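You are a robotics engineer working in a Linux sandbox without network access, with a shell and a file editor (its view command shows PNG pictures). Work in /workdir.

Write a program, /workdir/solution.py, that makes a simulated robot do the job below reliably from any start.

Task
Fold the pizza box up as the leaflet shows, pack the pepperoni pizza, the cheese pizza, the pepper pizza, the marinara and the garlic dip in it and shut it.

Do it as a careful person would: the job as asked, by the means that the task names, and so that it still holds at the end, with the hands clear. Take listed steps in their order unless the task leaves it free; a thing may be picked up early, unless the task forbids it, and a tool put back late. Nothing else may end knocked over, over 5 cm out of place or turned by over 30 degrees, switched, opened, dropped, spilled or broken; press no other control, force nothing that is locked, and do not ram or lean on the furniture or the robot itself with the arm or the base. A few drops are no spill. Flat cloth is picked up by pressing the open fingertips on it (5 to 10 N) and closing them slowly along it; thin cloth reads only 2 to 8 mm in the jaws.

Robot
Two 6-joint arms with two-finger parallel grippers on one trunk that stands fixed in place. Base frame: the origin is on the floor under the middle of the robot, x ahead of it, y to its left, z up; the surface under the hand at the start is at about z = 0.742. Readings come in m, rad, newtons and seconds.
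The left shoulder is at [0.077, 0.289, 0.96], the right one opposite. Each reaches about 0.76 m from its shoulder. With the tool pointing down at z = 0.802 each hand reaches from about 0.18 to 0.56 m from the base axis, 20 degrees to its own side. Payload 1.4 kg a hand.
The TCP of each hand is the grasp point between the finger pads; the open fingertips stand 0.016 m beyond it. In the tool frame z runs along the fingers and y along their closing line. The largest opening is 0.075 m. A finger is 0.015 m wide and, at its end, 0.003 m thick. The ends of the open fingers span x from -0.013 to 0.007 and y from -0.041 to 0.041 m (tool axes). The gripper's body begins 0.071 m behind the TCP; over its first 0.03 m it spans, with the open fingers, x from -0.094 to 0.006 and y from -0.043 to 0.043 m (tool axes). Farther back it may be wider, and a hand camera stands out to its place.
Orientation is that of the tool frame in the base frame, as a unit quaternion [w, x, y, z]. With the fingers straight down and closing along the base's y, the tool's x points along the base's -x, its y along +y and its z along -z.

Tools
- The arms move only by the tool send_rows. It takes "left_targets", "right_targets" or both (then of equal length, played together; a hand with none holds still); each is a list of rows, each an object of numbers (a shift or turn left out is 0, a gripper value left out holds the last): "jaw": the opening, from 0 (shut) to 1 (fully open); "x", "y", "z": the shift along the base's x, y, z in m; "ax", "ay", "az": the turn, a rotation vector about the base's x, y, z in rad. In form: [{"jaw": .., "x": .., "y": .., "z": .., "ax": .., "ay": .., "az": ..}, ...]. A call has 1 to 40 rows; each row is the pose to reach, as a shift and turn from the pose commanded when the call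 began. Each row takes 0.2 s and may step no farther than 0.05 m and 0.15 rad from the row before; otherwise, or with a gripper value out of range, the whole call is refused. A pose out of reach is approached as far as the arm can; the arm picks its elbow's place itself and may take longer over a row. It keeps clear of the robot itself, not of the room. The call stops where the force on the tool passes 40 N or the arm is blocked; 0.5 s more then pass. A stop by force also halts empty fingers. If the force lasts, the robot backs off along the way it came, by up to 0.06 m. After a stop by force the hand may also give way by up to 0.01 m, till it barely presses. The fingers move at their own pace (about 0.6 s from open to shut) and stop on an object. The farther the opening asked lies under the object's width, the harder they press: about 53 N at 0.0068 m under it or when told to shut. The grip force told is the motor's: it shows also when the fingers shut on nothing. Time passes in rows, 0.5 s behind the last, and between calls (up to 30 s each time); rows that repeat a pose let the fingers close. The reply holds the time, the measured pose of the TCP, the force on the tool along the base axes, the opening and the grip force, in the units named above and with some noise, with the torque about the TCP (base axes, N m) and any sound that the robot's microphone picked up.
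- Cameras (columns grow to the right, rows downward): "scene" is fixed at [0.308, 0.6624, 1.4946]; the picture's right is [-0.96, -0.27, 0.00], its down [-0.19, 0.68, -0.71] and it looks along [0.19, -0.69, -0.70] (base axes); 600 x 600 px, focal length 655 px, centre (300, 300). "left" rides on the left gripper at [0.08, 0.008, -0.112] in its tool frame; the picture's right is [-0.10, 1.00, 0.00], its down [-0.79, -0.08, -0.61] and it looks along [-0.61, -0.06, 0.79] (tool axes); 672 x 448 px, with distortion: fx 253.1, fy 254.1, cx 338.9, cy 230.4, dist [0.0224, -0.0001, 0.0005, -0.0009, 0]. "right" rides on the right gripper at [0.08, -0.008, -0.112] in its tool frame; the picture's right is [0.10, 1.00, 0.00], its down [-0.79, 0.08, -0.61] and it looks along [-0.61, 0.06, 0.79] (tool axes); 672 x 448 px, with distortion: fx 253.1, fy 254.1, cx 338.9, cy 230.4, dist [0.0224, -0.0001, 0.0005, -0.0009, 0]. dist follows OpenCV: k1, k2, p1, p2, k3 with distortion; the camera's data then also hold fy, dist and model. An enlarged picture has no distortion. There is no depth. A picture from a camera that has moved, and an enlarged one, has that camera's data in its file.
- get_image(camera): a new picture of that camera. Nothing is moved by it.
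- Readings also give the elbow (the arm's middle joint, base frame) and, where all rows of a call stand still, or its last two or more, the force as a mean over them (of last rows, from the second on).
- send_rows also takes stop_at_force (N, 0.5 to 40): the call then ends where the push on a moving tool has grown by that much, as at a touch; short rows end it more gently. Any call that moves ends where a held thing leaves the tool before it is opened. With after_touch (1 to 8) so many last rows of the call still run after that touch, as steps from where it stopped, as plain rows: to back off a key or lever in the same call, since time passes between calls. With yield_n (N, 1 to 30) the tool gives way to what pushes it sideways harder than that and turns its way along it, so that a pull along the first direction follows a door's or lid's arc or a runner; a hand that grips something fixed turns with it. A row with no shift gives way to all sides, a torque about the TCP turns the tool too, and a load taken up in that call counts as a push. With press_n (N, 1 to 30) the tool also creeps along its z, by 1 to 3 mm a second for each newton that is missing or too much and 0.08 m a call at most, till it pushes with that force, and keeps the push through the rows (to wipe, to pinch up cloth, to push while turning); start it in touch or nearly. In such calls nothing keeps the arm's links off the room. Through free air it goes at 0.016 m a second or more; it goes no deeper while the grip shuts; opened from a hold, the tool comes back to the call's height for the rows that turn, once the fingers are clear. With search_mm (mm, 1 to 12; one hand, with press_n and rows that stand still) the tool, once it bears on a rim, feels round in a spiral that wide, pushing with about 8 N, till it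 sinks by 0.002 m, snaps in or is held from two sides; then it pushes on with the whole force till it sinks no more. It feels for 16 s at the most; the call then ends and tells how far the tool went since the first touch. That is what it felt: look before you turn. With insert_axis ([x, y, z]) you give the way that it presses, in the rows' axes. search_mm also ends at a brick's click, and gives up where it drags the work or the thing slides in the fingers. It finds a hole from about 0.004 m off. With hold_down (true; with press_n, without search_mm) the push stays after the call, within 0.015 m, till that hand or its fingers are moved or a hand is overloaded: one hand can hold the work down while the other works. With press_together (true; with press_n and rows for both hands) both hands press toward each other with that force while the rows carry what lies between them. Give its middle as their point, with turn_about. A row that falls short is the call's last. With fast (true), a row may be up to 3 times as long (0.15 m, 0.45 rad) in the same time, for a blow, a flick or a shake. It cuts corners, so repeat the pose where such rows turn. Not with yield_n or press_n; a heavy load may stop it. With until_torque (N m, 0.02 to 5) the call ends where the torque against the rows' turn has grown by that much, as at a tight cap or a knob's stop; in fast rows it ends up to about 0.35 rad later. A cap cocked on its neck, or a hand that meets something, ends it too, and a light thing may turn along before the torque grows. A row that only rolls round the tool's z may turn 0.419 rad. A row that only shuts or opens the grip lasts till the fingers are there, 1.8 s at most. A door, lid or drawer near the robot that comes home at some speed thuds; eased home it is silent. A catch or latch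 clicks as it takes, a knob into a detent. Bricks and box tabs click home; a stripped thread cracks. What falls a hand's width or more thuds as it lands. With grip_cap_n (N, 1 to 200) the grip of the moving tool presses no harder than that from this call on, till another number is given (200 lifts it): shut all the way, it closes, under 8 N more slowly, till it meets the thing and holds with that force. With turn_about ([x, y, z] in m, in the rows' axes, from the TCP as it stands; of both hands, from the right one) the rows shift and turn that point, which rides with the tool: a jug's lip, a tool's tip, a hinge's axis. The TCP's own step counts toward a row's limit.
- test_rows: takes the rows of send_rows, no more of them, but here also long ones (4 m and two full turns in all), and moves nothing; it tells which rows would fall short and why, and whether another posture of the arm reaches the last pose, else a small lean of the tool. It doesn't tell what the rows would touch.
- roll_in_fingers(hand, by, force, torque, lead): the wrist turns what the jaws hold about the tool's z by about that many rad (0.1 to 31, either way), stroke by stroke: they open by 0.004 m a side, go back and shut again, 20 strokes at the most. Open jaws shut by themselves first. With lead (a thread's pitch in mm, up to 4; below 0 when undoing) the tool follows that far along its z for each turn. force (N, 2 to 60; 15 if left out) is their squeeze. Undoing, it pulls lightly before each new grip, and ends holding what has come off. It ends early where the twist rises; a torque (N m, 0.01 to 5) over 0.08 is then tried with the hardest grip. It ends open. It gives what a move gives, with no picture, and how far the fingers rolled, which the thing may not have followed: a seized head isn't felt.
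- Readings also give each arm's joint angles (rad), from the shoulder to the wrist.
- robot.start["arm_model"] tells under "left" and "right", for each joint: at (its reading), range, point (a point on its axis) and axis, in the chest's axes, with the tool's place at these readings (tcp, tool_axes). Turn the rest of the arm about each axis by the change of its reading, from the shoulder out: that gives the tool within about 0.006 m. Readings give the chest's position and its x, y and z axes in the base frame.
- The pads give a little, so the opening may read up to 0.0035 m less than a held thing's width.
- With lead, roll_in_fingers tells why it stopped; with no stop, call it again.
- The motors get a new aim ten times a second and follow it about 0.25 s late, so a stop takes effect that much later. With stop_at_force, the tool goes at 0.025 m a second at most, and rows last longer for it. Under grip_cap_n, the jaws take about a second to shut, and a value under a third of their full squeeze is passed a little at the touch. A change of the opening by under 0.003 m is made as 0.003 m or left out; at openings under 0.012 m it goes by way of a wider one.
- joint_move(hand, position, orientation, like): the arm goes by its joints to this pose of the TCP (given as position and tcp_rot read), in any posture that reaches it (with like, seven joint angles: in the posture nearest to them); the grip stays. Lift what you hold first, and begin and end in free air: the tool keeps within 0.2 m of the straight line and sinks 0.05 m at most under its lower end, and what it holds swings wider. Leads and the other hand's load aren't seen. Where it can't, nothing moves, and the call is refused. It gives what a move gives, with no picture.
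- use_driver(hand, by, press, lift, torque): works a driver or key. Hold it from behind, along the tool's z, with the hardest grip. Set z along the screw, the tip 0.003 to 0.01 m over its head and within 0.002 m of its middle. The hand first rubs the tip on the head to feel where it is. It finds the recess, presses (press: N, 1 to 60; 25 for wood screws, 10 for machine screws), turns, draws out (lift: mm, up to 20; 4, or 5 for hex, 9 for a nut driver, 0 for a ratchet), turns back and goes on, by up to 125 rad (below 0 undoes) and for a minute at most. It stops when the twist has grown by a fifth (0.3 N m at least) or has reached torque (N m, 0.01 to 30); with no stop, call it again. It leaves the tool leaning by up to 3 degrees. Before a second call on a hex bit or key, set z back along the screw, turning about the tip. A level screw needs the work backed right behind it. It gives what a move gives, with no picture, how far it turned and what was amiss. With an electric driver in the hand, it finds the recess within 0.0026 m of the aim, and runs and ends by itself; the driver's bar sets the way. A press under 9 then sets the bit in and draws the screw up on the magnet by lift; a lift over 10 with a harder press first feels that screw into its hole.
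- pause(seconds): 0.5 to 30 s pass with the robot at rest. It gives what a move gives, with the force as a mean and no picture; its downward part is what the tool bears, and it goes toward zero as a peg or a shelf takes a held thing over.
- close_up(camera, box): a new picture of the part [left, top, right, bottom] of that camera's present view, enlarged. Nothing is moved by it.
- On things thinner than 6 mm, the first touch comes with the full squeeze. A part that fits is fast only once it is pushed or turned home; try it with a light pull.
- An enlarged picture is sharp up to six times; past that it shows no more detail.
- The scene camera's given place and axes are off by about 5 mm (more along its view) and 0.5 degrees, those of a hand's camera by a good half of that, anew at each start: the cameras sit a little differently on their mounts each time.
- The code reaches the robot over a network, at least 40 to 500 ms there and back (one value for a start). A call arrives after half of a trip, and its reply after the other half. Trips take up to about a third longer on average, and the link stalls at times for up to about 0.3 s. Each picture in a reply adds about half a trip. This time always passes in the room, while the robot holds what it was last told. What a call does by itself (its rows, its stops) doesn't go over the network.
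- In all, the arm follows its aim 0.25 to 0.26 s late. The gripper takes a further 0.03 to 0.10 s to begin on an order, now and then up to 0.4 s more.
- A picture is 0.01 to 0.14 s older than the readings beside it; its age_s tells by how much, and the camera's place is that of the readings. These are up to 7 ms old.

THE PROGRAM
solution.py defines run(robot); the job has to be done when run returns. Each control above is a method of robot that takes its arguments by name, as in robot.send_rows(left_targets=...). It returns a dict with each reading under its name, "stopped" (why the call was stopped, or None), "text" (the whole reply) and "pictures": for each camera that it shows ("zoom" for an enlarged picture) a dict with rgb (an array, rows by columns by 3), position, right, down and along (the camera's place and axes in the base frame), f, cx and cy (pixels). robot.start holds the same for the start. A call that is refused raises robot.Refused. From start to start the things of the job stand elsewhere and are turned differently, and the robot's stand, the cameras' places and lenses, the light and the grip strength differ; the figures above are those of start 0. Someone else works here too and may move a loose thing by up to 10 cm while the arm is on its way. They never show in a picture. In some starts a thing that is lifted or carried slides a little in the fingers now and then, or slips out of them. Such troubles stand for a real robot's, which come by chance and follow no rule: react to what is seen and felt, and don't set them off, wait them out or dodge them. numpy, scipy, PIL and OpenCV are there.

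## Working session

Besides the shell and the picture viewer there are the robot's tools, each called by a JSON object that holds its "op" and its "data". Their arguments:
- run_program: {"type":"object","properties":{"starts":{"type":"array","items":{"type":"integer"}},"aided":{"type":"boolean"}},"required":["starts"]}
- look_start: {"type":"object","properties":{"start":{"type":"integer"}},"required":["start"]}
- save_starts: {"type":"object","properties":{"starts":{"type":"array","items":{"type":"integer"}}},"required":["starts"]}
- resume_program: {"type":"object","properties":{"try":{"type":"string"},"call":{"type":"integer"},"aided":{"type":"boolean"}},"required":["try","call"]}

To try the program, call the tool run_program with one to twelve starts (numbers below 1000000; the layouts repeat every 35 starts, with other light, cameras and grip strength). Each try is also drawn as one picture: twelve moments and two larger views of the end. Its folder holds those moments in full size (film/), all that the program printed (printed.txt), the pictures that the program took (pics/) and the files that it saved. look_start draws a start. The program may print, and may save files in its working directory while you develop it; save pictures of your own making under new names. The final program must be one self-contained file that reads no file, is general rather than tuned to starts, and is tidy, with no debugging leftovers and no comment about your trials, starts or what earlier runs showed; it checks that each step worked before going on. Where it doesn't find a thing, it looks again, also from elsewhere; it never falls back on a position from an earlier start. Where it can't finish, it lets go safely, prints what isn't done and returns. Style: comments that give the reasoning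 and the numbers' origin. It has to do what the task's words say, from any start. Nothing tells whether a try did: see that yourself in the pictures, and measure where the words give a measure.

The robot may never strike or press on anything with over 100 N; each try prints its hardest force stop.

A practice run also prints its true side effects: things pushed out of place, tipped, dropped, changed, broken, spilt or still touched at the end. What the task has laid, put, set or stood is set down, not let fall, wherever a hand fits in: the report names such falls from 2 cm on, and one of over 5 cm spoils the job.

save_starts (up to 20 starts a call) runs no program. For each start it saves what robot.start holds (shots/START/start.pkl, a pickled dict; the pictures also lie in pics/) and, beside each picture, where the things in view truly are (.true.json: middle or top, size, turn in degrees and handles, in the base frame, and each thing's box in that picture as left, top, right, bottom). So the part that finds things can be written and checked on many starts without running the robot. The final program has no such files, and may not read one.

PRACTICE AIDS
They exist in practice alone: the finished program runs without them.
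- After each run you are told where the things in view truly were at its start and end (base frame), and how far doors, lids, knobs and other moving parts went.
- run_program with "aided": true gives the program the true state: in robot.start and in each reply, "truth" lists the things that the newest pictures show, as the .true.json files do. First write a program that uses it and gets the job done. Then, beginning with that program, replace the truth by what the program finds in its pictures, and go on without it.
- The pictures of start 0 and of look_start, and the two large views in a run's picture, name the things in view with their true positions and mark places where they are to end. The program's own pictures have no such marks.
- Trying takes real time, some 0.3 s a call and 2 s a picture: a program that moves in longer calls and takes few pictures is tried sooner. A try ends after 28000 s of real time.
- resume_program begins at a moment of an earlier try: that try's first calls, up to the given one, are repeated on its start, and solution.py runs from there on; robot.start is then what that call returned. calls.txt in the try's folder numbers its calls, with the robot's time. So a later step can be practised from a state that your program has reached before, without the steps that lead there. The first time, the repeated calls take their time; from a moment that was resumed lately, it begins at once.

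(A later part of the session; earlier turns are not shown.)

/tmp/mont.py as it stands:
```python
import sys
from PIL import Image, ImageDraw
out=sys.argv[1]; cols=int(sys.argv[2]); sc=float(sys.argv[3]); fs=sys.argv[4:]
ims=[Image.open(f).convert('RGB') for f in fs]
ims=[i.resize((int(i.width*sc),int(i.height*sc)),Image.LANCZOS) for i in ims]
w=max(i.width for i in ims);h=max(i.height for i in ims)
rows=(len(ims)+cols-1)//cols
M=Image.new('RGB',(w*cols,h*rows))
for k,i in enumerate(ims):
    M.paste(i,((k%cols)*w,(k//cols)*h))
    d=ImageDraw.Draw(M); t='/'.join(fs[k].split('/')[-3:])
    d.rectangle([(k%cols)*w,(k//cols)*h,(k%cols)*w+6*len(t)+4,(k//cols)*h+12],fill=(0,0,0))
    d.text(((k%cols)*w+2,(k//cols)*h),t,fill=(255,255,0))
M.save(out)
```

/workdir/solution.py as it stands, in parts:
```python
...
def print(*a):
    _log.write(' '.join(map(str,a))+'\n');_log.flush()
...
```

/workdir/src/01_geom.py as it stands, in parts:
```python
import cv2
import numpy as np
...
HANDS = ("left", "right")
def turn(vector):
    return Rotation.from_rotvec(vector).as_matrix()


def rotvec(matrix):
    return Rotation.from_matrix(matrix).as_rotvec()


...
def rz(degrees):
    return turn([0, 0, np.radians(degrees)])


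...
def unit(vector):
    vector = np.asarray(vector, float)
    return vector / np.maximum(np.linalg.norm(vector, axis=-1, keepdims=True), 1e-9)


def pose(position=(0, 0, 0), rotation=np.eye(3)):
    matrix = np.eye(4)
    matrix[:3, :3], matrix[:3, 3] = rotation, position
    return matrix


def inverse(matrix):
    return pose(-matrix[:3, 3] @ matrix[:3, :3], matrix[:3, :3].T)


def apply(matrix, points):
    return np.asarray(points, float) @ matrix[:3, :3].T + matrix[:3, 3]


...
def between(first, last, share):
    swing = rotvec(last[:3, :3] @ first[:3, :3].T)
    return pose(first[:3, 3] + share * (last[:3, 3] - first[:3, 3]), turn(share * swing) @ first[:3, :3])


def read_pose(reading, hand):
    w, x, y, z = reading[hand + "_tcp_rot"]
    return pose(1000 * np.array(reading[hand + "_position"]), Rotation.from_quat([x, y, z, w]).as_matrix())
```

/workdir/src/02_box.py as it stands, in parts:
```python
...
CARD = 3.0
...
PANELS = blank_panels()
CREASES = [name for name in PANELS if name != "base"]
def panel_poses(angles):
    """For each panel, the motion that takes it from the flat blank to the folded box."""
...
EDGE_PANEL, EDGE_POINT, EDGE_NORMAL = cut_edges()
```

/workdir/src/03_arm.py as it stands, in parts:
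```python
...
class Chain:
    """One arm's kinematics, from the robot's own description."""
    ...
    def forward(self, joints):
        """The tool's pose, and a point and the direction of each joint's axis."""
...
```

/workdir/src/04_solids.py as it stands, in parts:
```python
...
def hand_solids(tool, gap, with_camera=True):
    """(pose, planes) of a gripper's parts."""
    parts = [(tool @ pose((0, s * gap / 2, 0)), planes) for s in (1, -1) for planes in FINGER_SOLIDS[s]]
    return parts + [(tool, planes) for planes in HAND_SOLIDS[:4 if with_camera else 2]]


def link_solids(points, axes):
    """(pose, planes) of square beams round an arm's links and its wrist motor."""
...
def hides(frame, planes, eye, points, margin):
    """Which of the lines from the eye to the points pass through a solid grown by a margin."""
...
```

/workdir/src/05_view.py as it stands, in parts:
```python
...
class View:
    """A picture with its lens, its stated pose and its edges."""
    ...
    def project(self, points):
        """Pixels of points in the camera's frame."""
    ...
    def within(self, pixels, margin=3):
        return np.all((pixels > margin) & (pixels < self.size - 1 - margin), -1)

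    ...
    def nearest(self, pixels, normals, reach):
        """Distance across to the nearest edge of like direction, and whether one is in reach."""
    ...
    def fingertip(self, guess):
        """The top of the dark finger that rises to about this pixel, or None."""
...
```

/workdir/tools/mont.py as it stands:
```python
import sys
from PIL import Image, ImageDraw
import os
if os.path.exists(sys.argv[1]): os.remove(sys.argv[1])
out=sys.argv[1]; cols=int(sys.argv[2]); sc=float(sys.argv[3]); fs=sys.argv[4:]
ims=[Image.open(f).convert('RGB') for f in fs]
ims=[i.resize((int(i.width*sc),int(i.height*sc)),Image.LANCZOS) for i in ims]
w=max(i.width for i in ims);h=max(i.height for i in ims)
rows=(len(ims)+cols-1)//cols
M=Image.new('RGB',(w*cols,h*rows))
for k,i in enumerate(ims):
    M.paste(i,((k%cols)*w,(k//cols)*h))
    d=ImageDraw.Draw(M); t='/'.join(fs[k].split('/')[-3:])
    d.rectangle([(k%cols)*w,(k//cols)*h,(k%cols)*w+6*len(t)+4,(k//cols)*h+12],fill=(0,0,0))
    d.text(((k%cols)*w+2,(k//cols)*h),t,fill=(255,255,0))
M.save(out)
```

```bash
cd /workdir; cat > src/06_belief.py <<'E'

# ---------------------------------------------------------------------------------------------
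# One Kalman filter for the box's pose, its crease angles, and the errors of arms and cameras.
# The box itself is the calibration target: every picture of it also tells where that hand is.
# ---------------------------------------------------------------------------------------------

def small_motion(values):
    """The pose for a shift (mm) and a rotation vector (degrees)."""
    return pose(values[:3], turn(np.radians(values[3:])))


def twists(frame):
    """(velocity at the origin, spin) for a mm along, and a degree about, each axis of a frame."""
    axes = frame[:3, :3].T
    return np.r_[np.c_[axes, np.zeros((3, 3))], hinge_twists(frame[:3, 3], axes)]


def hinge_twists(points, axes):
    return np.radians(np.c_[np.cross(points, axes), axes])


class Belief:
    # Standard deviations (mm, degrees) before anything has been seen, after the robot's data.
    # "play" is what the model leaves out; it is drawn anew for each picture.
    ARM_SPREAD = {"joints": [1.2, 1.2, 1.2, 3, 2, 2], "foot": [8, 4, 3, 0.8, 0.8, 0.1],
                  "mount": [3, 3, 3, 0.3, 0.3, 0.3], "play": [0.5, 0.5, 0.5, 0.2, 0.2, 0.2]}
    WRIST_SAG = 0.0075    # degrees that the wrist's hinge gives per mm of the hand's overhang

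    def __init__(self, start, chains):
        self.chains, self.reading = chains, start
        spread = {"box": [15, 15, 8, 0.01, 0.01, 3], "scene": [5, 5, 10, 0.5, 0.5, 0.5]}
        spread.update({name: [0.01] for name in CREASES})
        spread.update({(hand, name): values for hand in HANDS for name, values in self.ARM_SPREAD.items()})
        ends = np.cumsum([len(values) for values in spread.values()])
        self.part = {name: np.arange(end - len(values), end) for (name, values), end in zip(spread.items(), ends)}
        self.state = np.zeros(ends[-1])
        self.covariance = np.diag(np.concatenate(list(spread.values())) ** 2.0)

    def __getitem__(self, name):
        values = self.state[self.part[name]]
        return values if len(values) > 1 else values[0]

    def spread(self, name):
        return np.sqrt(self.covariance[self.part[name], self.part[name]]).squeeze()

    def loosen(self, name, spread):
        self.covariance[self.part[name], self.part[name]] += np.square(spread)

    def assume(self, name, value, spread):
        """Forget what was known about a part of the state."""
        self.state[self.part[name]] = value
        self.covariance[self.part[name]] = self.covariance[:, self.part[name]] = 0
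        self.loosen(name, spread)

    def box_may_slide(self, distance):
        self.loosen("box", [distance, distance, 0, 0, 0, distance / 2])

    @property
    def box(self):
        x, y, z, roll, pitch, yaw = self["box"]
        return pose((x, y, z), turn(np.radians([roll, pitch, 0])) @ rz(yaw))

    @property
    def angles(self):
        return {name: self[name] for name in CREASES}

    def joints(self, hand):
        return np.delete(self.reading[hand + "_joint angles"], 2)    # the third of seven is a dummy

    def gap(self, hand):
        return 1000 * self.reading[hand + "_finger_gap"]

    def correction(self, hand, joints):
        """The motion that takes the tool from where it is read to where it truly is."""
        chain = self.chains[hand]
        read, points, axes = chain.forward(joints)
        offsets = self[hand, "joints"]
        offsets[3] += self.WRIST_SAG * np.cross(apply(read, (-44, 0, -110)) - points[3], (0, 0, -1)) @ axes[3]
        foot = pose(points[0]) @ small_motion(self[hand, "foot"]) @ pose(-points[0])
        return foot @ chain.forward(joints + np.radians(offsets))[0] @ inverse(read)

    def tool(self, hand):
        return self.correction(hand, self.joints(hand)) @ read_pose(self.reading, hand)

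    def camera(self, view):
        """The true pose of a view's camera, and its twist for each entry of the state."""
        slopes, hand = np.zeros((len(self.state), 6)), view.camera
        if hand == "scene":
            slopes[self.part["scene"]] = twists(view.stated)
            return view.stated @ small_motion(self["scene"]), slopes
        tool = self.tool(hand) @ small_motion(self[hand, "play"])
        camera = tool @ self.mount(view)
        _, points, axes = self.chains[hand].forward(self.joints(hand))
        for name, rows in (("joints", hinge_twists(points, axes)), ("foot", twists(pose(points[0]))),
                           ("mount", twists(camera)), ("play", twists(tool))):
            slopes[self.part[hand, name]] = rows
        return camera, slopes

    def mount(self, view):
        return inverse(read_pose(self.reading, view.camera)) @ view.stated @ small_motion(self[view.camera, "mount"])

    def measure(self, slopes, errors, spread):
        gain = self.covariance @ slopes.T @ np.linalg.inv(slopes @ self.covariance @ slopes.T
                                                          + spread ** 2 * np.eye(len(errors)))
        self.state = self.state + gain @ errors
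        self.covariance = self.covariance - gain @ slopes @ self.covariance

    def see_fingertips(self, view):
        """Find a hand camera's mount from its own fingertips. Tells whether they were seen."""
        apex = self.gap(view.camera) / 2 + 1.7    # half a fingertip's thickness outside the gap
        tips = apply(inverse(self.mount(view)), [(6, apex, 15.5), (6, -apex, 15.5)])
        expected = view.project(tips)
        seen = [view.fingertip(pixel) for pixel in expected]
        if any(pixel is None for pixel in seen):
            return False
        slopes, errors = np.zeros((4, len(self.state))), (seen - expected).ravel()
        slopes[:, self.part[view.camera, "mount"]] = np.transpose(
            [(view.project(apply(small_motion(-0.1 * step), tips)) - expected).ravel() / 0.1 for step in np.eye(6)])
        if errors @ np.linalg.solve(slopes @ self.covariance @ slopes.T + 0.25 * np.eye(4), errors) > 20:
            return False
        self.measure(slopes, errors, 0.5)
        return True

    def robot_solids(self, camera):
        solids = []
        for hand in HANDS:
            solids += hand_solids(self.tool(hand), self.gap(hand), with_camera=hand != camera)
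            if hand != camera:
                solids += link_solids(*self.chains[hand].forward(self.joints(hand))[1:])
        return solids

    def outline(self, view, chosen=None, solids=()):
        """The cut edges as a view should show them: the visible ones, or else the chosen ones."""
        camera, slopes = self.camera(view)
        eye, to_camera, box = camera[:3, 3], inverse(camera), self.box
        frames = box @ np.array(list(panel_poses(self.angles).values()))
        index = np.arange(len(EDGE_POINT)) if chosen is None else chosen
        frame = frames[EDGE_PANEL[index]]
        points = np.einsum("nij,nj->ni", frame[:, :3, :3], EDGE_POINT[index]) + frame[:, :3, 3]
        outward = np.einsum("nij,nj->ni", frame[:, :3, :3], EDGE_NORMAL[index])
        facing = np.sum(unit(eye - points) * frame[:, :3, 2], 1)
        face = frame[:, :3, 2] * np.sign(facing)[:, None]
        points = points + face * CARD / 2    # the rim of the face that is turned to the camera
        local = apply(to_camera, points)
        pixels = view.project(local)
        along = view.project(apply(to_camera, points + np.cross(face, outward))) - pixels
        normals = unit(along[:, ::-1] * [-1, 1])
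        keep = np.ones(len(index), bool)
        if chosen is None:
            keep = (local[:, 2] > 25) & view.within(pixels)
            lifted = points + 0.3 * face + 0.3 * outward
            for blocker, planes, margin in ([(*pair, 0) for pair in zip(frames, PANEL_SOLIDS)]
                                            + [(*pair, 3) for pair in solids]):
                keep[keep] = ~hides(blocker, planes, eye, lifted[keep], margin)
        return Outline(index[keep], points[keep], local[keep], pixels[keep], normals[keep],
                       np.minimum(np.linalg.norm(along[keep], axis=1), 1), camera, slopes, frames)

    def edge_slopes(self, view, line):
        """Pixels that each edge point moves across its edge, per unit of each entry of the state."""
        gradient = np.transpose([np.sum((view.project(line.local + 0.1 * step) - line.pixels) * line.normals, 1) / 0.1
                                 for step in np.eye(3)]) @ line.camera[:3, :3].T
        wrench = np.c_[gradient, np.cross(line.points, gradient)]
        slopes = -wrench @ line.slopes.T
        slopes[:, self.part["box"]] = wrench @ twists(pose(self["box"][:3])).T
        for number, (name, (_, point, axis, _)) in enumerate(PANELS.items()):
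            if name != "base":
                frame = line.frames[number]
                twist = hinge_twists(apply(frame, [(*point, 0)]), [frame[:3, :3] @ (*axis, 0)])
                slopes[:, self.part[name]] = wrench @ twist.T * CARRIES[number, EDGE_PANEL[line.index]][:, None]
        return slopes

    def support(self, view, line, blur=1.5):
        """For each edge point, from 0 to 1, how well the picture bears it out."""
        across, found = view.nearest(line.pixels, line.normals, 2 * blur + 4)
        return found * np.exp(-0.5 * (across / blur) ** 2)

    def evidence(self, view, line, blur=1.5):
        """Edges that are seen count for a pose, those that are missing count against it."""
        return np.sum(line.weights * (self.support(view, line, blur) - 0.3))

    def sweep_crease(self, view, name, solids):
        """Try a crease at all angles that it may have, and keep the best."""
        expected, spread = self[name], self.spread(name)
        scores = {}
        for angle in np.arange(max(expected - 2.5 * spread, -15), min(expected + 2.5 * spread, 180), 3):
            self.state[self.part[name]] = angle
            scores[angle] = (self.evidence(view, self.outline(view, solids=solids), 3)
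                             - 0.5 * ((angle - expected) / spread) ** 2)
        self.state[self.part[name]] = max(scores, key=scores.get)

    def refine(self, view, prior, stiffness, solids):
        """Draw the state onto the picture's edges, by Gauss-Newton steps that trust ever less."""
        for round_, blur in enumerate((8, 5, 3, 2, 1.5, 1.2, 1.2)):
            line = self.outline(view, None if round_ in (0, 3, 5) else line.index, solids)
            across, found = view.nearest(line.pixels, line.normals, 2.5 * blur + 4)
            # Neighbouring points err together, so each counts as if it were 1.5 px off at least.
            weights = line.weights * found / (1 + (across / blur) ** 2) ** 2 / max(blur, 1.5) ** 2
            slopes = self.edge_slopes(view, line)
            information = stiffness + slopes.T @ (slopes * weights[:, None])
            self.state = self.state + np.linalg.solve(
                information, slopes.T @ (weights * across) - stiffness @ (self.state - prior))
        change = self.state - prior
        score = self.evidence(view, self.outline(view, solids=solids)) - 0.5 * change @ stiffness @ change
        return score, self.state, information

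    def see_box(self, view):
        """Take a picture in. Returns the share of the expected edges that it shows."""
        for hand in HANDS:
            self.assume((hand, "play"), 0, self.ARM_SPREAD["play"])
        prior, stiffness = self.state.copy(), np.linalg.inv(self.covariance)
        solids = self.robot_solids(view.camera)
        line = self.outline(view, solids=solids)
        if line.weights.sum() < 10:
            return 0.0
        # Edges only draw from nearby, so start from the most promising of many random states too.
        draws = np.random.default_rng(0).standard_normal((600, len(prior))) @ np.linalg.cholesky(self.covariance).T
        vague = [name for name in CREASES if self.spread(name) > 5]
        for name in vague:
            draws[:, self.part[name]] = 0
        some = slice(None, None, 1 + len(line.index) // 120)
        shifts = draws @ self.edge_slopes(view, line)[some].T
        across, found = view.nearest(line.pixels[some] + shifts[..., None] * line.normals[some], line.normals[some], 12)
        promise = (found * np.exp(-0.5 * (across / 5) ** 2)) @ line.weights[some]
        results = []
        for start in [prior, *(prior + draws[np.argsort(-promise)[:3]])]:
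            self.state = start.copy()
            results.append(self.refine(view, prior, stiffness, solids))
        if vague:
            self.state = max(results, key=lambda result: result[0])[1].copy()
            for name in vague:
                self.state[self.part[name]] = prior[self.part[name]]
            for name in vague:
                self.sweep_crease(view, name, solids)
            results.append(self.refine(view, prior, stiffness, solids))
        _, self.state, information = max(results, key=lambda result: result[0])
        line = self.outline(view, solids=solids)
        share = line.weights @ self.support(view, line) / max(line.weights.sum(), 10)
        if share < 0.35:
            self.state = prior
        else:
            self.covariance = np.linalg.inv(information)
            self.covariance = (self.covariance + self.covariance.T) / 2
        return share


Outline = namedtuple("Outline", "index points local pixels normals weights camera slopes frames")

E
cat >> src/02_box.py <<'E'

def carries(crease, panel):
    return panel is not None and (panel == crease or carries(crease, PANELS[panel][0]))


CARRIES = np.array([[carries(crease, panel) for panel in PANELS] for crease in PANELS])

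E
sed -i 's/^import cv2/from collections import namedtuple\n\nimport cv2/' src/01_geom.py
cat > src/07_find.py <<'E'

# ---------------------------------------------------------------------------------------------
# Finding things on the table, in pictures redrawn as seen from above.
# ---------------------------------------------------------------------------------------------

def from_above(belief, view, xs, ys, height):
    """A view's colours over a level grid (rows along x), and where the robot doesn't hide them."""
    camera, _ = belief.camera(view)
    points = np.stack([*np.meshgrid(xs, ys, indexing="ij"), np.full((len(xs), len(ys)), height)], -1)
    local = apply(inverse(camera), points)
    pixels = view.project(local).astype(np.float32)
    coarse = points[::3, ::3]
    hidden = np.zeros(coarse.shape[:2], np.uint8)
    for frame, planes in belief.robot_solids(view.camera):
        hidden |= hides(frame, planes, camera[:3, 3], coarse.reshape(-1, 3), 3).reshape(hidden.shape)
    hidden = np.repeat(np.repeat(hidden, 3, 0), 3, 1)[:len(xs), :len(ys)]
    colours = cv2.remap(view.rgb, pixels, None, cv2.INTER_LINEAR).astype(np.float32)
    return colours, view.within(pixels) & (local[..., 2] > 25) & (hidden == 0)


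def find_blank(belief, view):
    """Rough x, y and yaw of the flat blank: the best match of its shape with what is white."""
    step = 3.0
    xs, ys = np.arange(-50, 1000, step), np.arange(-600, 400, step)
    colours, seen = from_above(belief, view, xs, ys, belief["box"][2])
    green = colours[..., 1] - (colours[..., 0] + colours[..., 2]) / 2
    table = seen & (green > 0.06 * colours[..., 1]) & (colours[..., 1] >= colours[..., 0])
    level = np.median(colours[table].min(1)) if table.any() else 120
    white = seen & ~table & (colours.min(2) > level) & (colours.min(2) > 0.75 * colours.max(2))
    evidence = np.float32(white) - np.float32(seen & ~white) * np.where(table, 1, 0.3).astype(np.float32)
    origin, best = np.array([90, 90]), (-np.inf,)
    for yaw in range(-30, 31, 2):
        shape = np.zeros((215, 180), np.uint8)
        for _, _, _, outline in PANELS.values():
            corners = np.array(outline) @ rz(yaw)[:2, :2].T / step + origin
            cv2.fillConvexPoly(shape, np.int32(corners[:, ::-1].round()), 1)
        # Card inside the outline and none in a band of 2 cm round it.
        template = 2 * np.float32(shape) - cv2.dilate(shape, np.ones((15, 15)))
        _, score, _, (column, row) = cv2.minMaxLoc(cv2.matchTemplate(evidence, template, cv2.TM_CCORR))
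        best = max(best, (score, xs[row + origin[0]], ys[column + origin[1]], yaw))
    return best[1:]

E
cat > src/08_motion.py <<'E'

# ---------------------------------------------------------------------------------------------
# Moving. The joints are springs with friction, so the command has to lead the wanted path by
# the friction's dead band, and a push is made by leading it farther still.
# ---------------------------------------------------------------------------------------------

OPEN = 75.0
DOWN = np.diag([-1.0, 1.0, -1.0])    # fingers down, closing along y, camera toward the robot
DEAD_BAND = np.radians([0.27, 0.6, 0.52, 0.42, 0.42, 0.42])    # lag of each joint in free moves
STIFFNESS = np.array([80.0, 80, 80, 10, 10, 10])               # N m per rad

# One pose on a path: the tool's true pose, the opening, and the fingertips' push (N).
Step = namedtuple("Step", "tool gap push", defaults=[np.zeros(3)])


class Trouble(Exception):
    """A step of the job didn't work."""


class Arm:
    """Turns paths of the true tool into the rows of one hand."""

    def __init__(self, hand, belief):
        self.hand, self.belief, self.chain = hand, belief, belief.chains[hand]
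        self.step = Step(belief.tool(hand), belief.gap(hand))
        self.take_over()

    def take_over(self):
        """Go on from where the arm is."""
        self.command = read_pose(self.belief.reading, self.hand)
        self.joints = self.belief.joints(self.hand)
        self.heading = np.zeros(6)    # from -1 to 1: the way that each joint last went
        self.step = Step(self.belief.tool(self.hand), self.step.gap)

    def solve(self, tool, joints=None):
        joints = self.joints if joints is None else joints
        for _ in range(3):
            before = joints
            joints, miss = self.chain.solve(inverse(self.belief.correction(self.hand, joints)) @ tool, joints)
            if np.abs(joints - before).max() < 0.02:
                break
        return joints, miss

    def aimed(self):
        """The present step, with the tool where the newest calibration puts it."""
        tool = self.belief.correction(self.hand, self.joints) @ self.chain.forward(self.joints)[0]
        return self.step._replace(tool=tool)

    def advance(self, step):
        """The pose to command for the next step."""
        joints, miss = self.solve(step.tool)
        if miss > 2:
            note("out of reach", self.hand, miss, step.tool[:3, 3], joints)
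        self.heading = np.clip(self.heading + (joints - self.joints) / np.radians(0.15), -1, 1)
        self.joints, self.step = joints, step
        tool, points, axes = self.chain.forward(joints)
        torque = np.cross(axes, apply(tool, TIP) - points) @ step.push / 1000
        lead = self.heading * DEAD_BAND + torque / STIFFNESS
        return self.chain.forward(np.clip(joints + lead, *(self.chain.limits + [0.01, -0.01]).T))[0]


def blend(first, last, share):
    return Step(between(first.tool, last.tool, share), first.gap + share * (last.gap - first.gap),
                first.push + share * (np.asarray(last.push) - first.push))


def rows_between(first, last, speed):
    """How many rows of 0.2 s it takes; a radian counts as 200 mm and a newton as 2 mm."""
    way = max(np.linalg.norm(last.tool[:3, 3] - first.tool[:3, 3]), abs(last.gap - first.gap) / 2,
              200 * np.linalg.norm(rotvec(last.tool[:3, :3] @ first.tool[:3, :3].T)),
              2 * np.linalg.norm(np.subtract(last.push, first.push)))
    return max(1, int(np.ceil(way / min(0.2 * speed, 24))))


class Cell:
    """The robot with what it knows of the table."""

    TABLE_GUESS = 742.0    # from the task; the true height is found by the cameras

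    def __init__(self, robot):
        self.robot = robot
        self.belief = Belief(robot.start, {hand: Chain(robot.start, hand) for hand in HANDS})
        self.belief.state[self.belief.part["box"][2]] = self.TABLE_GUESS
        self.arms = {hand: Arm(hand, self.belief) for hand in HANDS}

    def move(self, paths, speed=120, rest=0, **options):
        """Take each hand through its list of steps; the hands reach their n-th steps together."""
        paths = {hand: [self.arms[hand].aimed(), *steps] for hand, steps in paths.items()}
        legs = max(map(len, paths.values())) - 1
        fine = {hand: [] for hand in paths}
        for leg in range(legs):
            ends = {hand: (path[min(leg, len(path) - 1)], path[min(leg + 1, len(path) - 1)])
                    for hand, path in paths.items()}
            count = max(rows_between(*pair, speed) for pair in ends.values())
            for hand, pair in ends.items():
                fine[hand] += [blend(*pair, (row + 1) / count) for row in range(count)]
        fine = {hand: steps + steps[-1:] * rest for hand, steps in fine.items()}
        for first in range(0, max(map(len, fine.values())), 40):
            self.send({hand: steps[first:first + 40] for hand, steps in fine.items()}, **options)

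    def send(self, steps, **options):
        for hand, path in steps.items():
            arm, rows = self.arms[hand], []
            origin = arm.command
            for step in path:
                target = arm.advance(step)
                size = max(np.linalg.norm(target[:3, 3] - arm.command[:3, 3]) / 49,
                           np.linalg.norm(rotvec(target[:3, :3] @ arm.command[:3, :3].T)) / 0.148)
                arm.command = between(arm.command, target, 1 / max(size, 1))
                values = np.r_[(arm.command[:3, 3] - origin[:3, 3]) / 1000,
                               rotvec(arm.command[:3, :3] @ origin[:3, :3].T), np.clip(step.gap / OPEN, 0, 1)]
                rows.append(dict(zip(("x", "y", "z", "ax", "ay", "az", "jaw"), values.tolist())))
            options[hand + "_targets"] = rows
        reply = self.belief.reading = self.robot.send_rows(**options)
        if reply["stopped"] or "out of reach" in reply["text"]:
            note("STOPPED", reply["stopped"], [l for l in reply["text"].split("\n") if "reach" in l])
        if reply["stopped"]:
            for hand in steps:
                self.arms[hand].take_over()

    def picture(self, camera):
        return View(camera, self.robot.get_image(camera=camera)["pictures"][camera])

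    def close_up(self, point, radius):
        """The scene camera's enlarged picture of a ball round a point."""
        scene = self.scene
        local = apply(inverse(scene.stated), point)
        half = min(scene.focal[0] * radius / local[2], scene.size[0] / 2)
        middle = np.clip(scene.project(local), half, scene.size - half)
        box = [int(value) for value in (*(middle - half), *(middle + half))]
        return View("scene", self.robot.close_up(camera="scene", box=box)["pictures"]["zoom"])

    def look(self, *cameras):
        """Update the belief from new pictures. Returns the best share of edges that were found."""
        shares = []
        for camera in cameras:
            if camera == "scene":
                view = self.close_up(apply(self.belief.box, (40, 0, 20)), 260)
            else:
                view = self.picture(camera)
            shares.append(self.belief.see_box(view))
        return max(shares)

    def at(self, point, rotation, gap=0.0, push=(0, 0, 0), finger=0, frame=None):
        """The step that puts the fingertips at a point of the box, turned from straight down.

        With finger = 1 or -1 it is the inner face of that finger's tip, else their middle.
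        """
        frame = self.belief.box if frame is None else frame
        tip = TIP + (0, finger * gap / 2, 0)
        return Step(frame @ pose(point, rotation @ DOWN) @ pose(-tip), gap, frame[:3, :3] @ push)

    def tip(self, hand, finger=0):
        """Where a fingertip is in the box's frame."""
        tip = TIP + (0, finger * self.belief.gap(hand) / 2, 0)
        return apply(inverse(self.belief.box) @ self.belief.tool(hand), tip)

E
cat > src/dev.py <<'E'

# ======================= development only =======================
import pickle as _pk, os as _os, time as _time
np.set_printoptions(precision=1,suppress=True,linewidth=220)
_log=open('log.txt','w'); _S={'n':0,'calls':0,'truth':{},'cell':None}
def note(*a):
    _log.write(' '.join(f'{x:.2f}' if isinstance(x,(float,np.floating)) else str(x) for x in a)+'\n');_log.flush()
_N={'left side':'left','right side':'right','front wall':'front','wall top':'top','inner wall':'inner','back wall':'back','left lid flap':'left flap','right lid flap':'right flap','front flap':'lip','lid flap':'lip'}
def _sh(n): return {'left':'L','right':'R'}.get(n,''.join(w[0] for w in n.split()) if ' ' in n else n)
class Spy:
    def __init__(s,r): s._r=r; s.start=r.start; s.Refused=r.Refused; s._t(r.start)
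    def _t(s,r):
        _S['truth']={_N.get(n:=x['name'].replace('pizza box ',''),n):x for x in r.get('truth',[])}
    def __getattr__(s,n):
        def f(**k):
            r=getattr(s._r,n)(**k);_S['calls']+=1;s._t(r)
            for l in r['text'].split('\n'):
                if any(w in l for w in('sound','click','heard','thud','left the','slip')): note('  TEXT',l)
            return r
        return f
def truth():
    T=_S['truth'];b=T.get('pizza box')
    return 'T '+(f"{np.array(b['centre'])*1000} {b['yaw']+90:.0f} t{b['tilt']} " if b else '')+' '.join(f"{_sh(k)}={v['now']:.0f}" for k,v in sorted(T.items()) if v.get('now'))
def est(b): return f"E {b['box'][[0,1,2,5]]} "+' '.join(f'{_sh(k)}={b[k]:.0f}' for k in sorted(CREASES) if abs(b[k])>.7)
def show(cell,h,t='',finger=0):
    b=cell.belief;a=cell.arms[h];want=apply(inverse(b.box)@a.step.tool,TIP+(0,finger*a.step.gap/2,0));r=b.reading
    note(f"#{_S['calls']} {t} {h[0]} tip",cell.tip(h,finger),'err',cell.tip(h,finger)-want,'F',np.array(r[h+'_ft_force']),f"gap {b.gap(h):.1f}/{r[h+'_finger_force']:.0f}",truth())
_see=Belief.see_box
def _see_box(self,view):
    t=_time.process_time();pre=(self.state.copy(),self.covariance.copy(),self.reading);q=_see(self,view);n=f"{_S['calls']:03}_{view.camera}"
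    note(f"  look {n} q={q:.2f}",est(self),truth())
    im=view.rgb[...,::-1].copy();l=self.outline(view,solids=self.robot_solids(view.camera))
    for p,s in zip(l.pixels,self.support(view,l)): cv2.circle(im,(int(p[0]*8),int(p[1]*8)),7,(255,0,0) if s>.5 else (0,0,255),-1,cv2.LINE_AA,3)
    cv2.imwrite(f'fit_{n}.jpg',im)
    return q
Belief.see_box=_see_box
def snap(cell,p=(0,0,20),r=130,cam='scene'):
    v=cell.close_up(apply(cell.belief.box,p),r) if cam=='scene' else cell.picture(cam)
    cv2.imwrite(f"snap_{_S['calls']:03}.jpg",v.rgb[...,::-1]);note('  snap',_S['calls'],truth())
def mark(cell,name):
    cell.belief.reading=cell.robot.pause(seconds=.5)
    d={k:v for k,v in cell.__dict__.items() if k not in('robot','belief','arms','scene')}
    _pk.dump((_S['start'],cell.belief.state,cell.belief.covariance,{h:(a.command,a.joints,a.heading,tuple(a.step)) for h,a in cell.arms.items()},d,_S['calls']),open(f'mark_{name}.pkl','wb'))
    note('MARK',name,'call',_S['calls'],'t',cell.belief.reading['time'])
def begin(robot,saved=None):
    robot=Spy(robot);_S['start']=now=robot.start
    if saved is None: return Cell(robot)
    robot.start,x,P,arms,d,_S['calls']=_pk.load(open(saved,'rb'));_S['start']=robot.start
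    cell=Cell(robot);cell.__dict__.update(d);b=cell.belief;b.state,b.covariance,b.reading=x,P,now
    for h,a in cell.arms.items(): a.command,a.joints,a.heading,s=arms[h];a.step=Step(*s)
    return cell
E
sed -i 's/^        self.arms = {hand: Arm(hand, self.belief) for hand in HANDS}/&\n        self.scene = View("scene", robot.start["pictures"]["scene"])/' src/08_motion.py
cat > mk <<'E'
#!/bin/bash
# mk exp.py : builds a development solution.py
cd /workdir; cat src/[0-9]*.py src/dev.py ${1:-exp.py} > solution.py; python3 -c "import ast;ast.parse(open('solution.py').read())"
E
chmod +x mk
cat > tools/load.py <<'E'
import glob,pickle,os,sys,time
exec(''.join(open(f).read() for f in sorted(glob.glob('/workdir/src/[0-9]*.py'))))
np.set_printoptions(precision=1,suppress=True,linewidth=200)
note=print
E
cat > /tmp/a.py <<'E'
exec(open('/workdir/tools/load.py').read())
import json
for st in range(20):
    S=pickle.load(open(f'shots/{st}/start.pkl','rb'))
    class R: start=S
    c=Cell(R);b=c.belief;t=time.time()
    x,y,yaw=find_blank(b,c.scene);b.state[[0,1,5]]=x,y,yaw
    q=[b.see_box(c.scene)]
    for h in ('right','left'):
        v=View(h,S['pictures'][h]);b.see_fingertips(v);q.append(b.see_box(v))
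    T=[t for t in json.load(open(f'shots/{st}/pics/000_scene.true.json'))['things'] if t['name']=='pizza box'][0];tr=np.r_[1000*np.array(T['centre']),T['yaw']+90]
    print(st,np.array([x,y,yaw])-tr[[0,1,3]],b['box'][[0,1,2,5]]-tr,np.round(q,2)*10,round(time.time()-t,1))
E
python3 /tmp/a.py
```

```text
0 [ 0. -7.  0.] [-1.5 -3.4 -1.8 -0.2] [8.3 9.6 9.6] 0.6
1 [-9. -1.  1.] [-0.2 -1.8  1.5  0. ] [9.7 9.2 9.6] 0.6
2 [-5. -8. -1.] [-7.5 -7.6 -0.1 -1. ] [9.2 9.  9.6] 0.7
3 [  5. -11.   1.] [ 0.2 -4.7 -4.7  0.1] [9.2 9.5 9.5] 0.7
4 [ 4. -6. -1.] [ 5.2 -1.6  1.2 -0.1] [9.8 9.5 9.6] 0.7
5 [-8. 16.  1.] [-4.7  1.4  1.1  0.5] [9.  9.6 9.6] 0.7
6 [ 1. -9.  1.] [-2.1 -5.1 -5.2  0.2] [9.8 9.1 9.6] 0.7
7 [-10.  10.  -1.] [ 8.4 -1.3 -0.1 -0.2] [9.7 9.7 9.7] 0.6
8 [10.  9.  0.] [ 4.3 -0.1 -5.   0.2] [9.4 9.8 3.9] 0.6
9 [ 14. -19.   1.] [ 5.  -4.1 -1.   0.3] [9.7 9.5 9.6] 0.7
10 [-2.  5.  0.] [-0.8  0.9 -0.2  0.7] [9.8 9.8 9.4] 0.7
11 [  7. -29.   0.] [ 0.3 -7.1 -3.5 -0.7] [9.6 9.6 9.6] 0.7
12 [-1.  5.  1.] [ 0.9  1.3 -1.4  0.4] [9.3 9.6 9.7] 0.7
13 [ 14. -14.   0.] [ 4.8 -0.2 -1.6 -0.2] [8.5 9.6 9.5] 0.6
14 [-1. -8.  0.] [ 0.2 -4.9 -2.4 -0.4] [7.8 9.7 9.5] 0.7
15 [-2. -6.  1.] [ 4.1 -1.3  3.5 -0.1] [9.7 9.7 9.4] 0.7
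16 [-2.  3.  1.] [ 4.5 -2.4  1.9  0.1] [8.8 9.6 9.8] 0.6
17 [-2. -2.  0.] [ 3.2 -5.1  0.4  0.2] [9.6 9.4 9.5] 0.6
18 [-4. -9. -1.] [ 0.3 -4.  -1.9 -0.2] [9.6 9.4 9.6] 0.7
19 [ 7. -7.  0.] [-0.5 -1.  -3.  -0.1] [9.8 8.6 9.3] 0.7
```

```bash
cd /workdir
cat > exp.py <<'E'
def calib(cell):
    b=cell.belief;S=cell.robot.start
    b.state[[0,1,5]]=find_blank(b,cell.scene);b.see_box(cell.scene)
    for h in ('right','left'):
        v=View(h,S['pictures'][h]);b.see_fingertips(v)
    for L,R in (((0,110,110),rx(-10)@rz(-20)),((0,-90,110),rx(10)@rz(10))),(((-20,110,60),rx(-15)@rz(25)),((20,-70,70),rx(10)@ry(-10)@rz(-30))),(((20,130,60),ry(-10)@rz(-60)),((0,-60,60),rz(60))):
        cell.move({'left':[cell.at(*L,OPEN)],'right':[cell.at(*R,OPEN)]},rest=2)
        for h in HANDS:
            show(cell,h);v=cell.picture(h);note(b.see_fingertips(v));b.see_box(v)
def run(robot):
    cell=begin(robot);b=cell.belief;at=cell.at
    calib(cell);mark(cell,'cal')
    RL=rx(-15);RR=rx(15)
    cell.move({'left':[at((0,149,15),RL)],'right':[at((0,0,15),RR)]},rest=2)
    cell.look('left','right','scene')
    cell.move({'left':[at((0,149,5),RL)],'right':[at((0,0,5),RR)]},speed=20);show(cell,'left');show(cell,'right')
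    for f in (0,2,4,8):
        cell.move({'left':[at((0,149,-1.5),RL,push=(0,0,-f/4))],'right':[at((0,0,1.5),RR,push=(0,0,-f))]},speed=20);show(cell,'left');show(cell,'right')
    b.box_may_slide(1);cell.look('right','left');mark(cell,'hold')
    cell.move({'left':[at((0,143.5,-1.5),RL,push=(0,0,-2))]},speed=20);show(cell,'left')
    for f in (2,4):
        cell.move({'left':[at((0,143.5,-1.5),RL,push=(0,-f,-1))]},speed=20);show(cell,'left')
    for a in (5,10,20,30,45):
        cell.move({'left':[at((0,91.5+52*cos(a),-2+50*sin(a)),RL,push=(0,-4*cos(a),-4*sin(a)))]},speed=20);show(cell,'left')
    snap(cell,cam='right')
    for y in (110,100,95):
        cell.move({'left':[at((0,y,25),RL)]},speed=20);show(cell,'left')
    snap(cell,cam='right')
    cell.move({'left':[at((0,140,25),RL)]},speed=40);show(cell,'left')
    b.reading=cell.robot.pause(seconds=10);show(cell,'left')
    snap(cell,cam='left')
E
cat > last <<'E'
#!/bin/bash
# last [cols scale glob...] : prints the newest run's log and makes v/m.png
cd /workdir; d=$(ls -dt runs/* | head -1); echo $d; cut -c1-230 $d/log.txt; cat $d/printed.txt; rm -f v/m.png
if [ -n "$1" ]; then c=$1; s=$2; shift 2; python3 tools/mont.py v/m.png $c $s $(for g in "$@"; do ls $d/$g; done); fi
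E
chmod +x last; ./mk
```

```text
(no output)
```

{"op": "run_program", "data": {"starts": [10], "aided": true}}

```text
start 10: the program ran to its end; ended at 47 s after 38 calls; force stops 0; side effects: pz box is still touched; picture: runs/006_start10/film.png
truly, at the start (base frame, m): pizza box middle [0.381, -0.158, 0.737], turned -94.0 degrees; pepperoni pizza middle [0.582, 0.08, 0.753], turned -96.0 degrees; pizza box inside top [0.383, -0.158, 0.738], turned -94.0 degrees; cheese pizza middle [0.509, 0.088, 0.753], turned -94.0 degrees; pepper pizza middle [0.435, 0.096, 0.753], turned -97.0 degrees; marinara middle [0.368, 0.144, 0.754], turned -96.0 degrees; garlic dip middle [0.359, 0.065, 0.754], turned -96.0 degrees; orange t-shirt middle [0.399, 0.347, 0.762], its own corners (two of the hem, then the upper outer ends) [[0.416, 0.289, 0.741], [0.373, 0.32, 0.737], [0.434, 0.352, 0.736], [0.254, 0.362, 0.742]], the middle of its top edge [0.366, 0.391, 0.737], 20% lying open; pizza box left front ear middle [0.286, -0.036, 0.737], turned to -0.0 degrees (shut 90.0, open 0.0); pizza box wall top middle [0.252, -0.15, 0.737], turned to -0.0 degrees (shut 90.0, open 0.0); pizza box front wall middle [0.28, -0.152, 0.737], turned to -0.0 degrees (shut 90.0, open 0.0); pizza box inner wall middle [0.225, -0.148, 0.737], turned to 0.0 degrees (shut 90.0, open 0.0); wooden serving board middle [0.468, 0.093, 0.739], turned -96.0 degrees; pizza box left side middle [0.388, -0.042, 0.737], turned to 0.0 degrees (shut 90.0, open 0.0); pizza box right front ear middle [0.271, -0.268, 0.737], turned to -0.0 degrees (shut 90.0, open 0.0); yo-yo middle [0.592, 0.209, 0.751], turned -96.0 degrees
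truly, at the end (base frame, m): pizza box middle [0.381, -0.158, 0.737], turned -94.0 degrees; pepperoni pizza middle [0.582, 0.08, 0.753], turned -96.0 degrees; pizza box inside top [0.383, -0.158, 0.738], turned -94.0 degrees; cheese pizza middle [0.509, 0.088, 0.753], turned -94.0 degrees; pepper pizza middle [0.435, 0.096, 0.753], turned -97.0 degrees; marinara middle [0.368, 0.144, 0.754], turned -96.0 degrees; garlic dip middle [0.359, 0.065, 0.754], turned -96.0 degrees; pizza box left side middle [0.388, -0.042, 0.737], turned to 0.6 degrees (shut 90.0, open 0.0); pizza box front wall middle [0.28, -0.152, 0.737], turned to -0.0 degrees (shut 90.0, open 0.0); pizza box back wall middle [0.482, -0.164, 0.737], turned to 0.0 degrees (shut 90.0, open 0.0); pizza box left front ear middle [0.286, -0.036, 0.737], turned to 0.0 degrees (shut 90.0, open 0.0); pizza box left back ear middle [0.489, -0.049, 0.737], turned to 0.0 degrees (shut 90.0, open 0.0); pizza box right side middle [0.374, -0.274, 0.737], turned to 0.0 degrees (shut 90.0, open 0.0); pizza box wall top middle [0.252, -0.15, 0.737], turned to -0.0 degrees (shut 90.0, open 0.0); wooden serving board middle [0.468, 0.093, 0.739], turned -96.0 degrees; pizza box right front ear middle [0.271, -0.267, 0.737], turned to -0.0 degrees (shut 90.0, open 0.0)
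truly, parts that move: pizza box left front ear turns from 90 (shut) to 0 (open) degrees: -0 at the start, -0 to -0 on the way, 0 at the end; pizza box wall top turns from 90 (shut) to 0 (open) degrees: -0 at the start, -0 to -0 on the way, -0 at the end; pizza box front wall turns from 90 (shut) to 0 (open) degrees: -0 at the start, -0 to -0 on the way, -0 at the end; pizza box inner wall turns from 90 (shut) to 0 (open) degrees: 0 at the start, 0 to 0 on the way, 0 at the end; pizza box left side turns from 90 (shut) to 0 (open) degrees: 0 at the start, 0 to 1.2 on the way, 0.6 at the end; pizza box right front ear turns from 90 (shut) to 0 (open) degrees: -0 at the start, -0 to -0 on the way, -0 at the end; pizza box right side turns from 90 (shut) to 0 (open) degrees: 0 at the start, 0 to 0 on the way, 0 at the end; pizza box left back ear turns from 90 (shut) to 0 (open) degrees: 0 at the start, 0 to 0 on the way, 0 at the end
```

```bash
cd /workdir; ./last 3 0.8 'snap*'
```

```text
runs/006_start10
  look 000_scene q=0.98 E [ 383.  -153.4  736.8   -3.4]  T [ 381. -158.  737.] -4 t0 
#1  l tip [ -0.4 110.5 111.5] err [-0.4  0.5  1.5] F [-2.   2.1 -0.3] gap 75.0/0 T [ 381. -158.  737.] -4 t0 
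True
  look 002_left q=0.96 E [ 381.  -156.6  737.9   -3.3]  T [ 381. -158.  737.] -4 t0 
#2  r tip [  2.3 -86.3 109.3] err [0.5 0.4 0.4] F [-1.2  0.4 -0.6] gap 75.0/0 T [ 381. -158.  737.] -4 t0 
True
  look 003_right q=0.95 E [ 379.7 -156.5  736.8   -3.3]  T [ 381. -158.  737.] -4 t0 
#4  l tip [-21.1 111.7  56.9] err [-1.1  1.7 -3.1] F [ 1.4 -0.9 -0.5] gap 75.0/0 T [ 381. -158.  737.] -4 t0 
True
  look 005_left q=0.98 E [ 380.7 -155.2  736.1   -3.4]  T [ 381. -158.  737.] -4 t0 
#5  r tip [ 18.  -70.2  68.7] err [-1.1  1.2 -2.1] F [ 1.3 -0.5  0.8] gap 75.0/0 T [ 381. -158.  737.] -4 t0 
True
  look 006_right q=0.98 E [ 380.4 -155.   736.9   -3.4]  T [ 381. -158.  737.] -4 t0 
STOPPED stopped in row 13 (left hand): the arm was blocked (hand on the other arm); the commanded pose is now the measured one []
#7  l tip [  8.7 132.8  60.1] err [0. 0. 0.] F [ 0.   0.5 -0.1] gap 75.0/0 T [ 381. -158.  737.] -4 t0 
True
  look 008_left q=0.91 E [ 381.2 -154.3  736.7   -3.5]  T [ 381. -158.  737.] -4 t0 
#8  r tip [  7.4 -70.8  63.4] err [ 0.5  0.7 -0.2] F [ 0.5 -0.6 -1.1] gap 74.8/0 T [ 381. -158.  737.] -4 t0 
True
  look 009_right q=0.96 E [ 379.8 -154.8  737.8   -3.5]  T [ 381. -158.  737.] -4 t0 
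MARK cal call 10 t 12.10
  look 012_left q=0.88 E [ 379.4 -154.9  738.6   -3.5]  T [ 381. -158.  737.] -4 t0 
  look 013_right q=0.97 E [ 378.7 -155.4  739.4   -3.4]  T [ 381. -158.  737.] -4 t0 
  look 014_scene q=0.97 E [ 379.1 -155.4  739.4   -3.4]  T [ 381. -158.  737.] -4 t0 
#15  l tip [ -0.6 147.9   5. ] err [-0.6 -1.1  0. ] F [0.  0.7 0.7] gap 0.0/38 T [ 381. -158.  737.] -4 t0 
#15  r tip [-1.4  1.7  4. ] err [-1.4  1.7 -1. ] F [-0.3 -0.2  0.7] gap 0.0/41 T [ 381. -158.  737.] -4 t0 
#16  l tip [ -0.2 147.8  -0.8] err [-0.2 -1.2  0.7] F [-0.4 -0.5  0.5] gap 0.0/38 T [ 381. -158.  737.] -4 t0 
#16  r tip [-1.7  1.7  2.8] err [-1.7  1.7  1.3] F [ 0.3 -1.   2. ] gap 0.0/41 T [ 381. -158.  737.] -4 t0 
#17  l tip [  0.1 147.6  -1.2] err [ 0.1 -1.4  0.3] F [ 1.3 -0.3  3.1] gap 0.0/37 T [ 381. -158.  737.] -4 t0 
#17  r tip [-1.7  1.4  2.4] err [-1.7  1.4  0.9] F [ 0.7 -2.   5.1] gap 0.0/41 T [ 381. -158.  737.] -4 t0 
#18  l tip [  0.2 147.3  -1.9] err [ 0.2 -1.7 -0.4] F [ 0.6 -0.6  2.6] gap 0.0/37 T [ 381. -158.  737.] -4 t0 
#18  r tip [-1.5  1.1  1.9] err [-1.5  1.1  0.4] F [ 0.7 -1.4  5.8] gap 0.0/40 T [ 381. -158.  737.] -4 t0 
#19  l tip [ -0.1 147.1  -2. ] err [-0.1 -1.9 -0.5] F [1.5 0.6 3.7] gap 0.0/37 T [ 381. -158.  737.] -4 t0 
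#19  r tip [-1.7  0.4  1.1] err [-1.7  0.4 -0.4] F [-1.1 -1.4 11.5] gap 0.0/41 T [ 381. -158.  737.] -4 t0 
  look 020_right q=0.97 E [ 378.7 -155.6  739.3   -3.2]  T [ 381. -158.  737.] -4 t0 
  look 021_left q=0.90 E [ 378.5 -155.3  739.4   -3.2]  T [ 381. -158.  737.] -4 t0 
MARK hold call 22 t 21.80
#23  l tip [ -0.3 145.1  -1.4] err [-0.3  1.6  0.1] F [-0.5  2.8  4.9] gap 0.0/38 T [ 381. -158.  737.] -4 t0 
#24  l tip [  1.2 140.6  -0.9] err [ 1.2 -2.9  0.6] F [-2.   3.8  1.1] gap 0.0/38 T [ 381. -158.  737.] -4 t0 
#25  l tip [  1.  139.7  -0.3] err [ 1.  -3.8  1.2] F [-1.2  5.8  0.6] gap 0.0/38 T [ 381. -158.  737.] -4 t0 
#26  l tip [  1.3 139.7   0.5] err [ 1.3 -3.6 -1.8] F [-0.6  4.8  0.2] gap 0.0/37 T [ 381. -158.  737.] -4 t0 
#27  l tip [  0.2 139.7   3.1] err [ 0.2 -3.  -3.6] F [-0.7  3.8 -1.7] gap 0.0/38 T [ 381. -158.  737.] -4 t0 L=1
#28  l tip [  1.9 121.4  16.6] err [  1.9 -19.    1.5] F [-0.9  0.9  0. ] gap 0.0/37 T [ 381. -158.  737.] -4 t0 L=1
#29  l tip [  1.2 118.9  20.9] err [  1.2 -17.7  -2.1] F [-0.1  0.1 -0.9] gap 0.0/38 T [ 381. -158.  737.] -4 t0 L=1
#30  l tip [ -0.8 116.1  26.7] err [ -0.8 -12.2  -6.7] F [ 0.7  0.3 -0.2] gap 0.0/38 T [ 381. -158.  737.] -4 t0 L=1
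  snap 31 T [ 381. -158.  737.] -4 t0 L=1
#32  l tip [  0.3 107.9  25.7] err [ 0.3 -2.1  0.7] F [-1.6  2.2  0.4] gap 0.0/38 T [ 381. -158.  737.] -4 t0 L=1
#33  l tip [ 0.7 97.6 26.2] err [ 0.7 -2.4  1.2] F [-2.1  2.2  1. ] gap 0.0/38 T [ 381. -158.  737.] -4 t0 L=1
#34  l tip [ 0.5 92.9 26.1] err [ 0.5 -2.1  1.1] F [-1.5  2.3  0. ] gap 0.0/38 T [ 381. -158.  737.] -4 t0 L=1
  snap 35 T [ 381. -158.  737.] -4 t0 L=1
#36  l tip [ -2.  139.3  21.5] err [-2.  -0.7 -3.5] F [ 2.6 -2.8 -0.7] gap 0.0/38 T [ 381. -158.  737.] -4 t0 L=1
#37  l tip [ -2.2 139.5  21.1] err [-2.2 -0.5 -3.9] F [ 1.1 -1.4  0.4] gap 0.0/37 T [ 381. -158.  737.] -4 t0 L=1
  snap 38 T [ 381. -158.  737.] -4 t0 L=1
```

View /workdir/v/m.png

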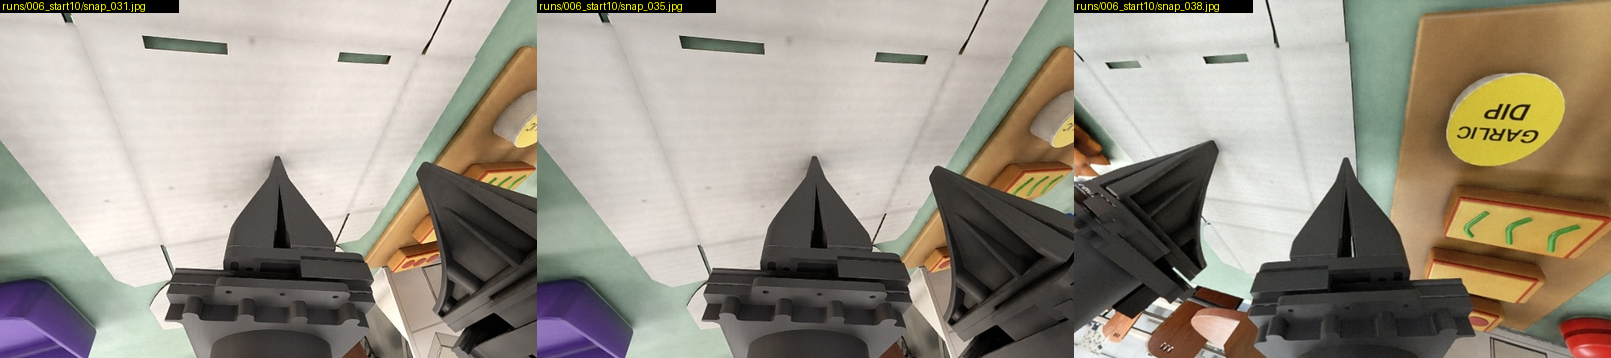

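```bash
cd /workdir; cp runs/006_start10/mark_hold.pkl m.pkl; cat >> src/dev.py <<'E'
def zoomtip(cell,h,box=(270,140,410,233)):
    im=cell.robot.close_up(camera=h,box=list(box))['pictures']['zoom']['rgb'];cv2.imwrite(f"snap_{_S['calls']:03}.jpg",np.asarray(im)[...,::-1])
E
cat > exp.py <<'E'
def run(robot):
    cell=begin(robot,'/workdir/m.pkl');b=cell.belief;at=cell.at
    cell.move({'right':[at((0,0,1.5),rx(15),push=(0,0,-16))]},speed=20);show(cell,'right')
    cell.look('right')
    for tilt,f in ((10,4),(10,8),(25,4),(25,8),(40,8)):
        note('--',tilt,f)
        L=lambda y,z,p=(0,0,0):{'left':[at((0,y,z),rx(-tilt),30,push=p,finger=1)]}
        cell.move(L(147,8),speed=40);cell.move(L(147,-1.5,(0,0,-1.5)),speed=20);cell.move(L(141.2,-1.5,(0,-1,-1.5)),speed=20);show(cell,'left',finger=1)
        cell.move(L(141.2,-1.5,(0,-f,-1.5)),speed=20);show(cell,'left',finger=1)
        for a in (0,4,8,14):
            cell.move(L(91.5+49.7*cos(a),-1.5+50*sin(a),(0,-f*cos(a),-f*sin(a))),speed=20);show(cell,'left',finger=1)
            if a==4: zoomtip(cell,'left');cell.look('left')
        if _S['truth']['left']['now']>8: break
    mark(cell,'up')
E
./mk
```

```text
(no output)
```

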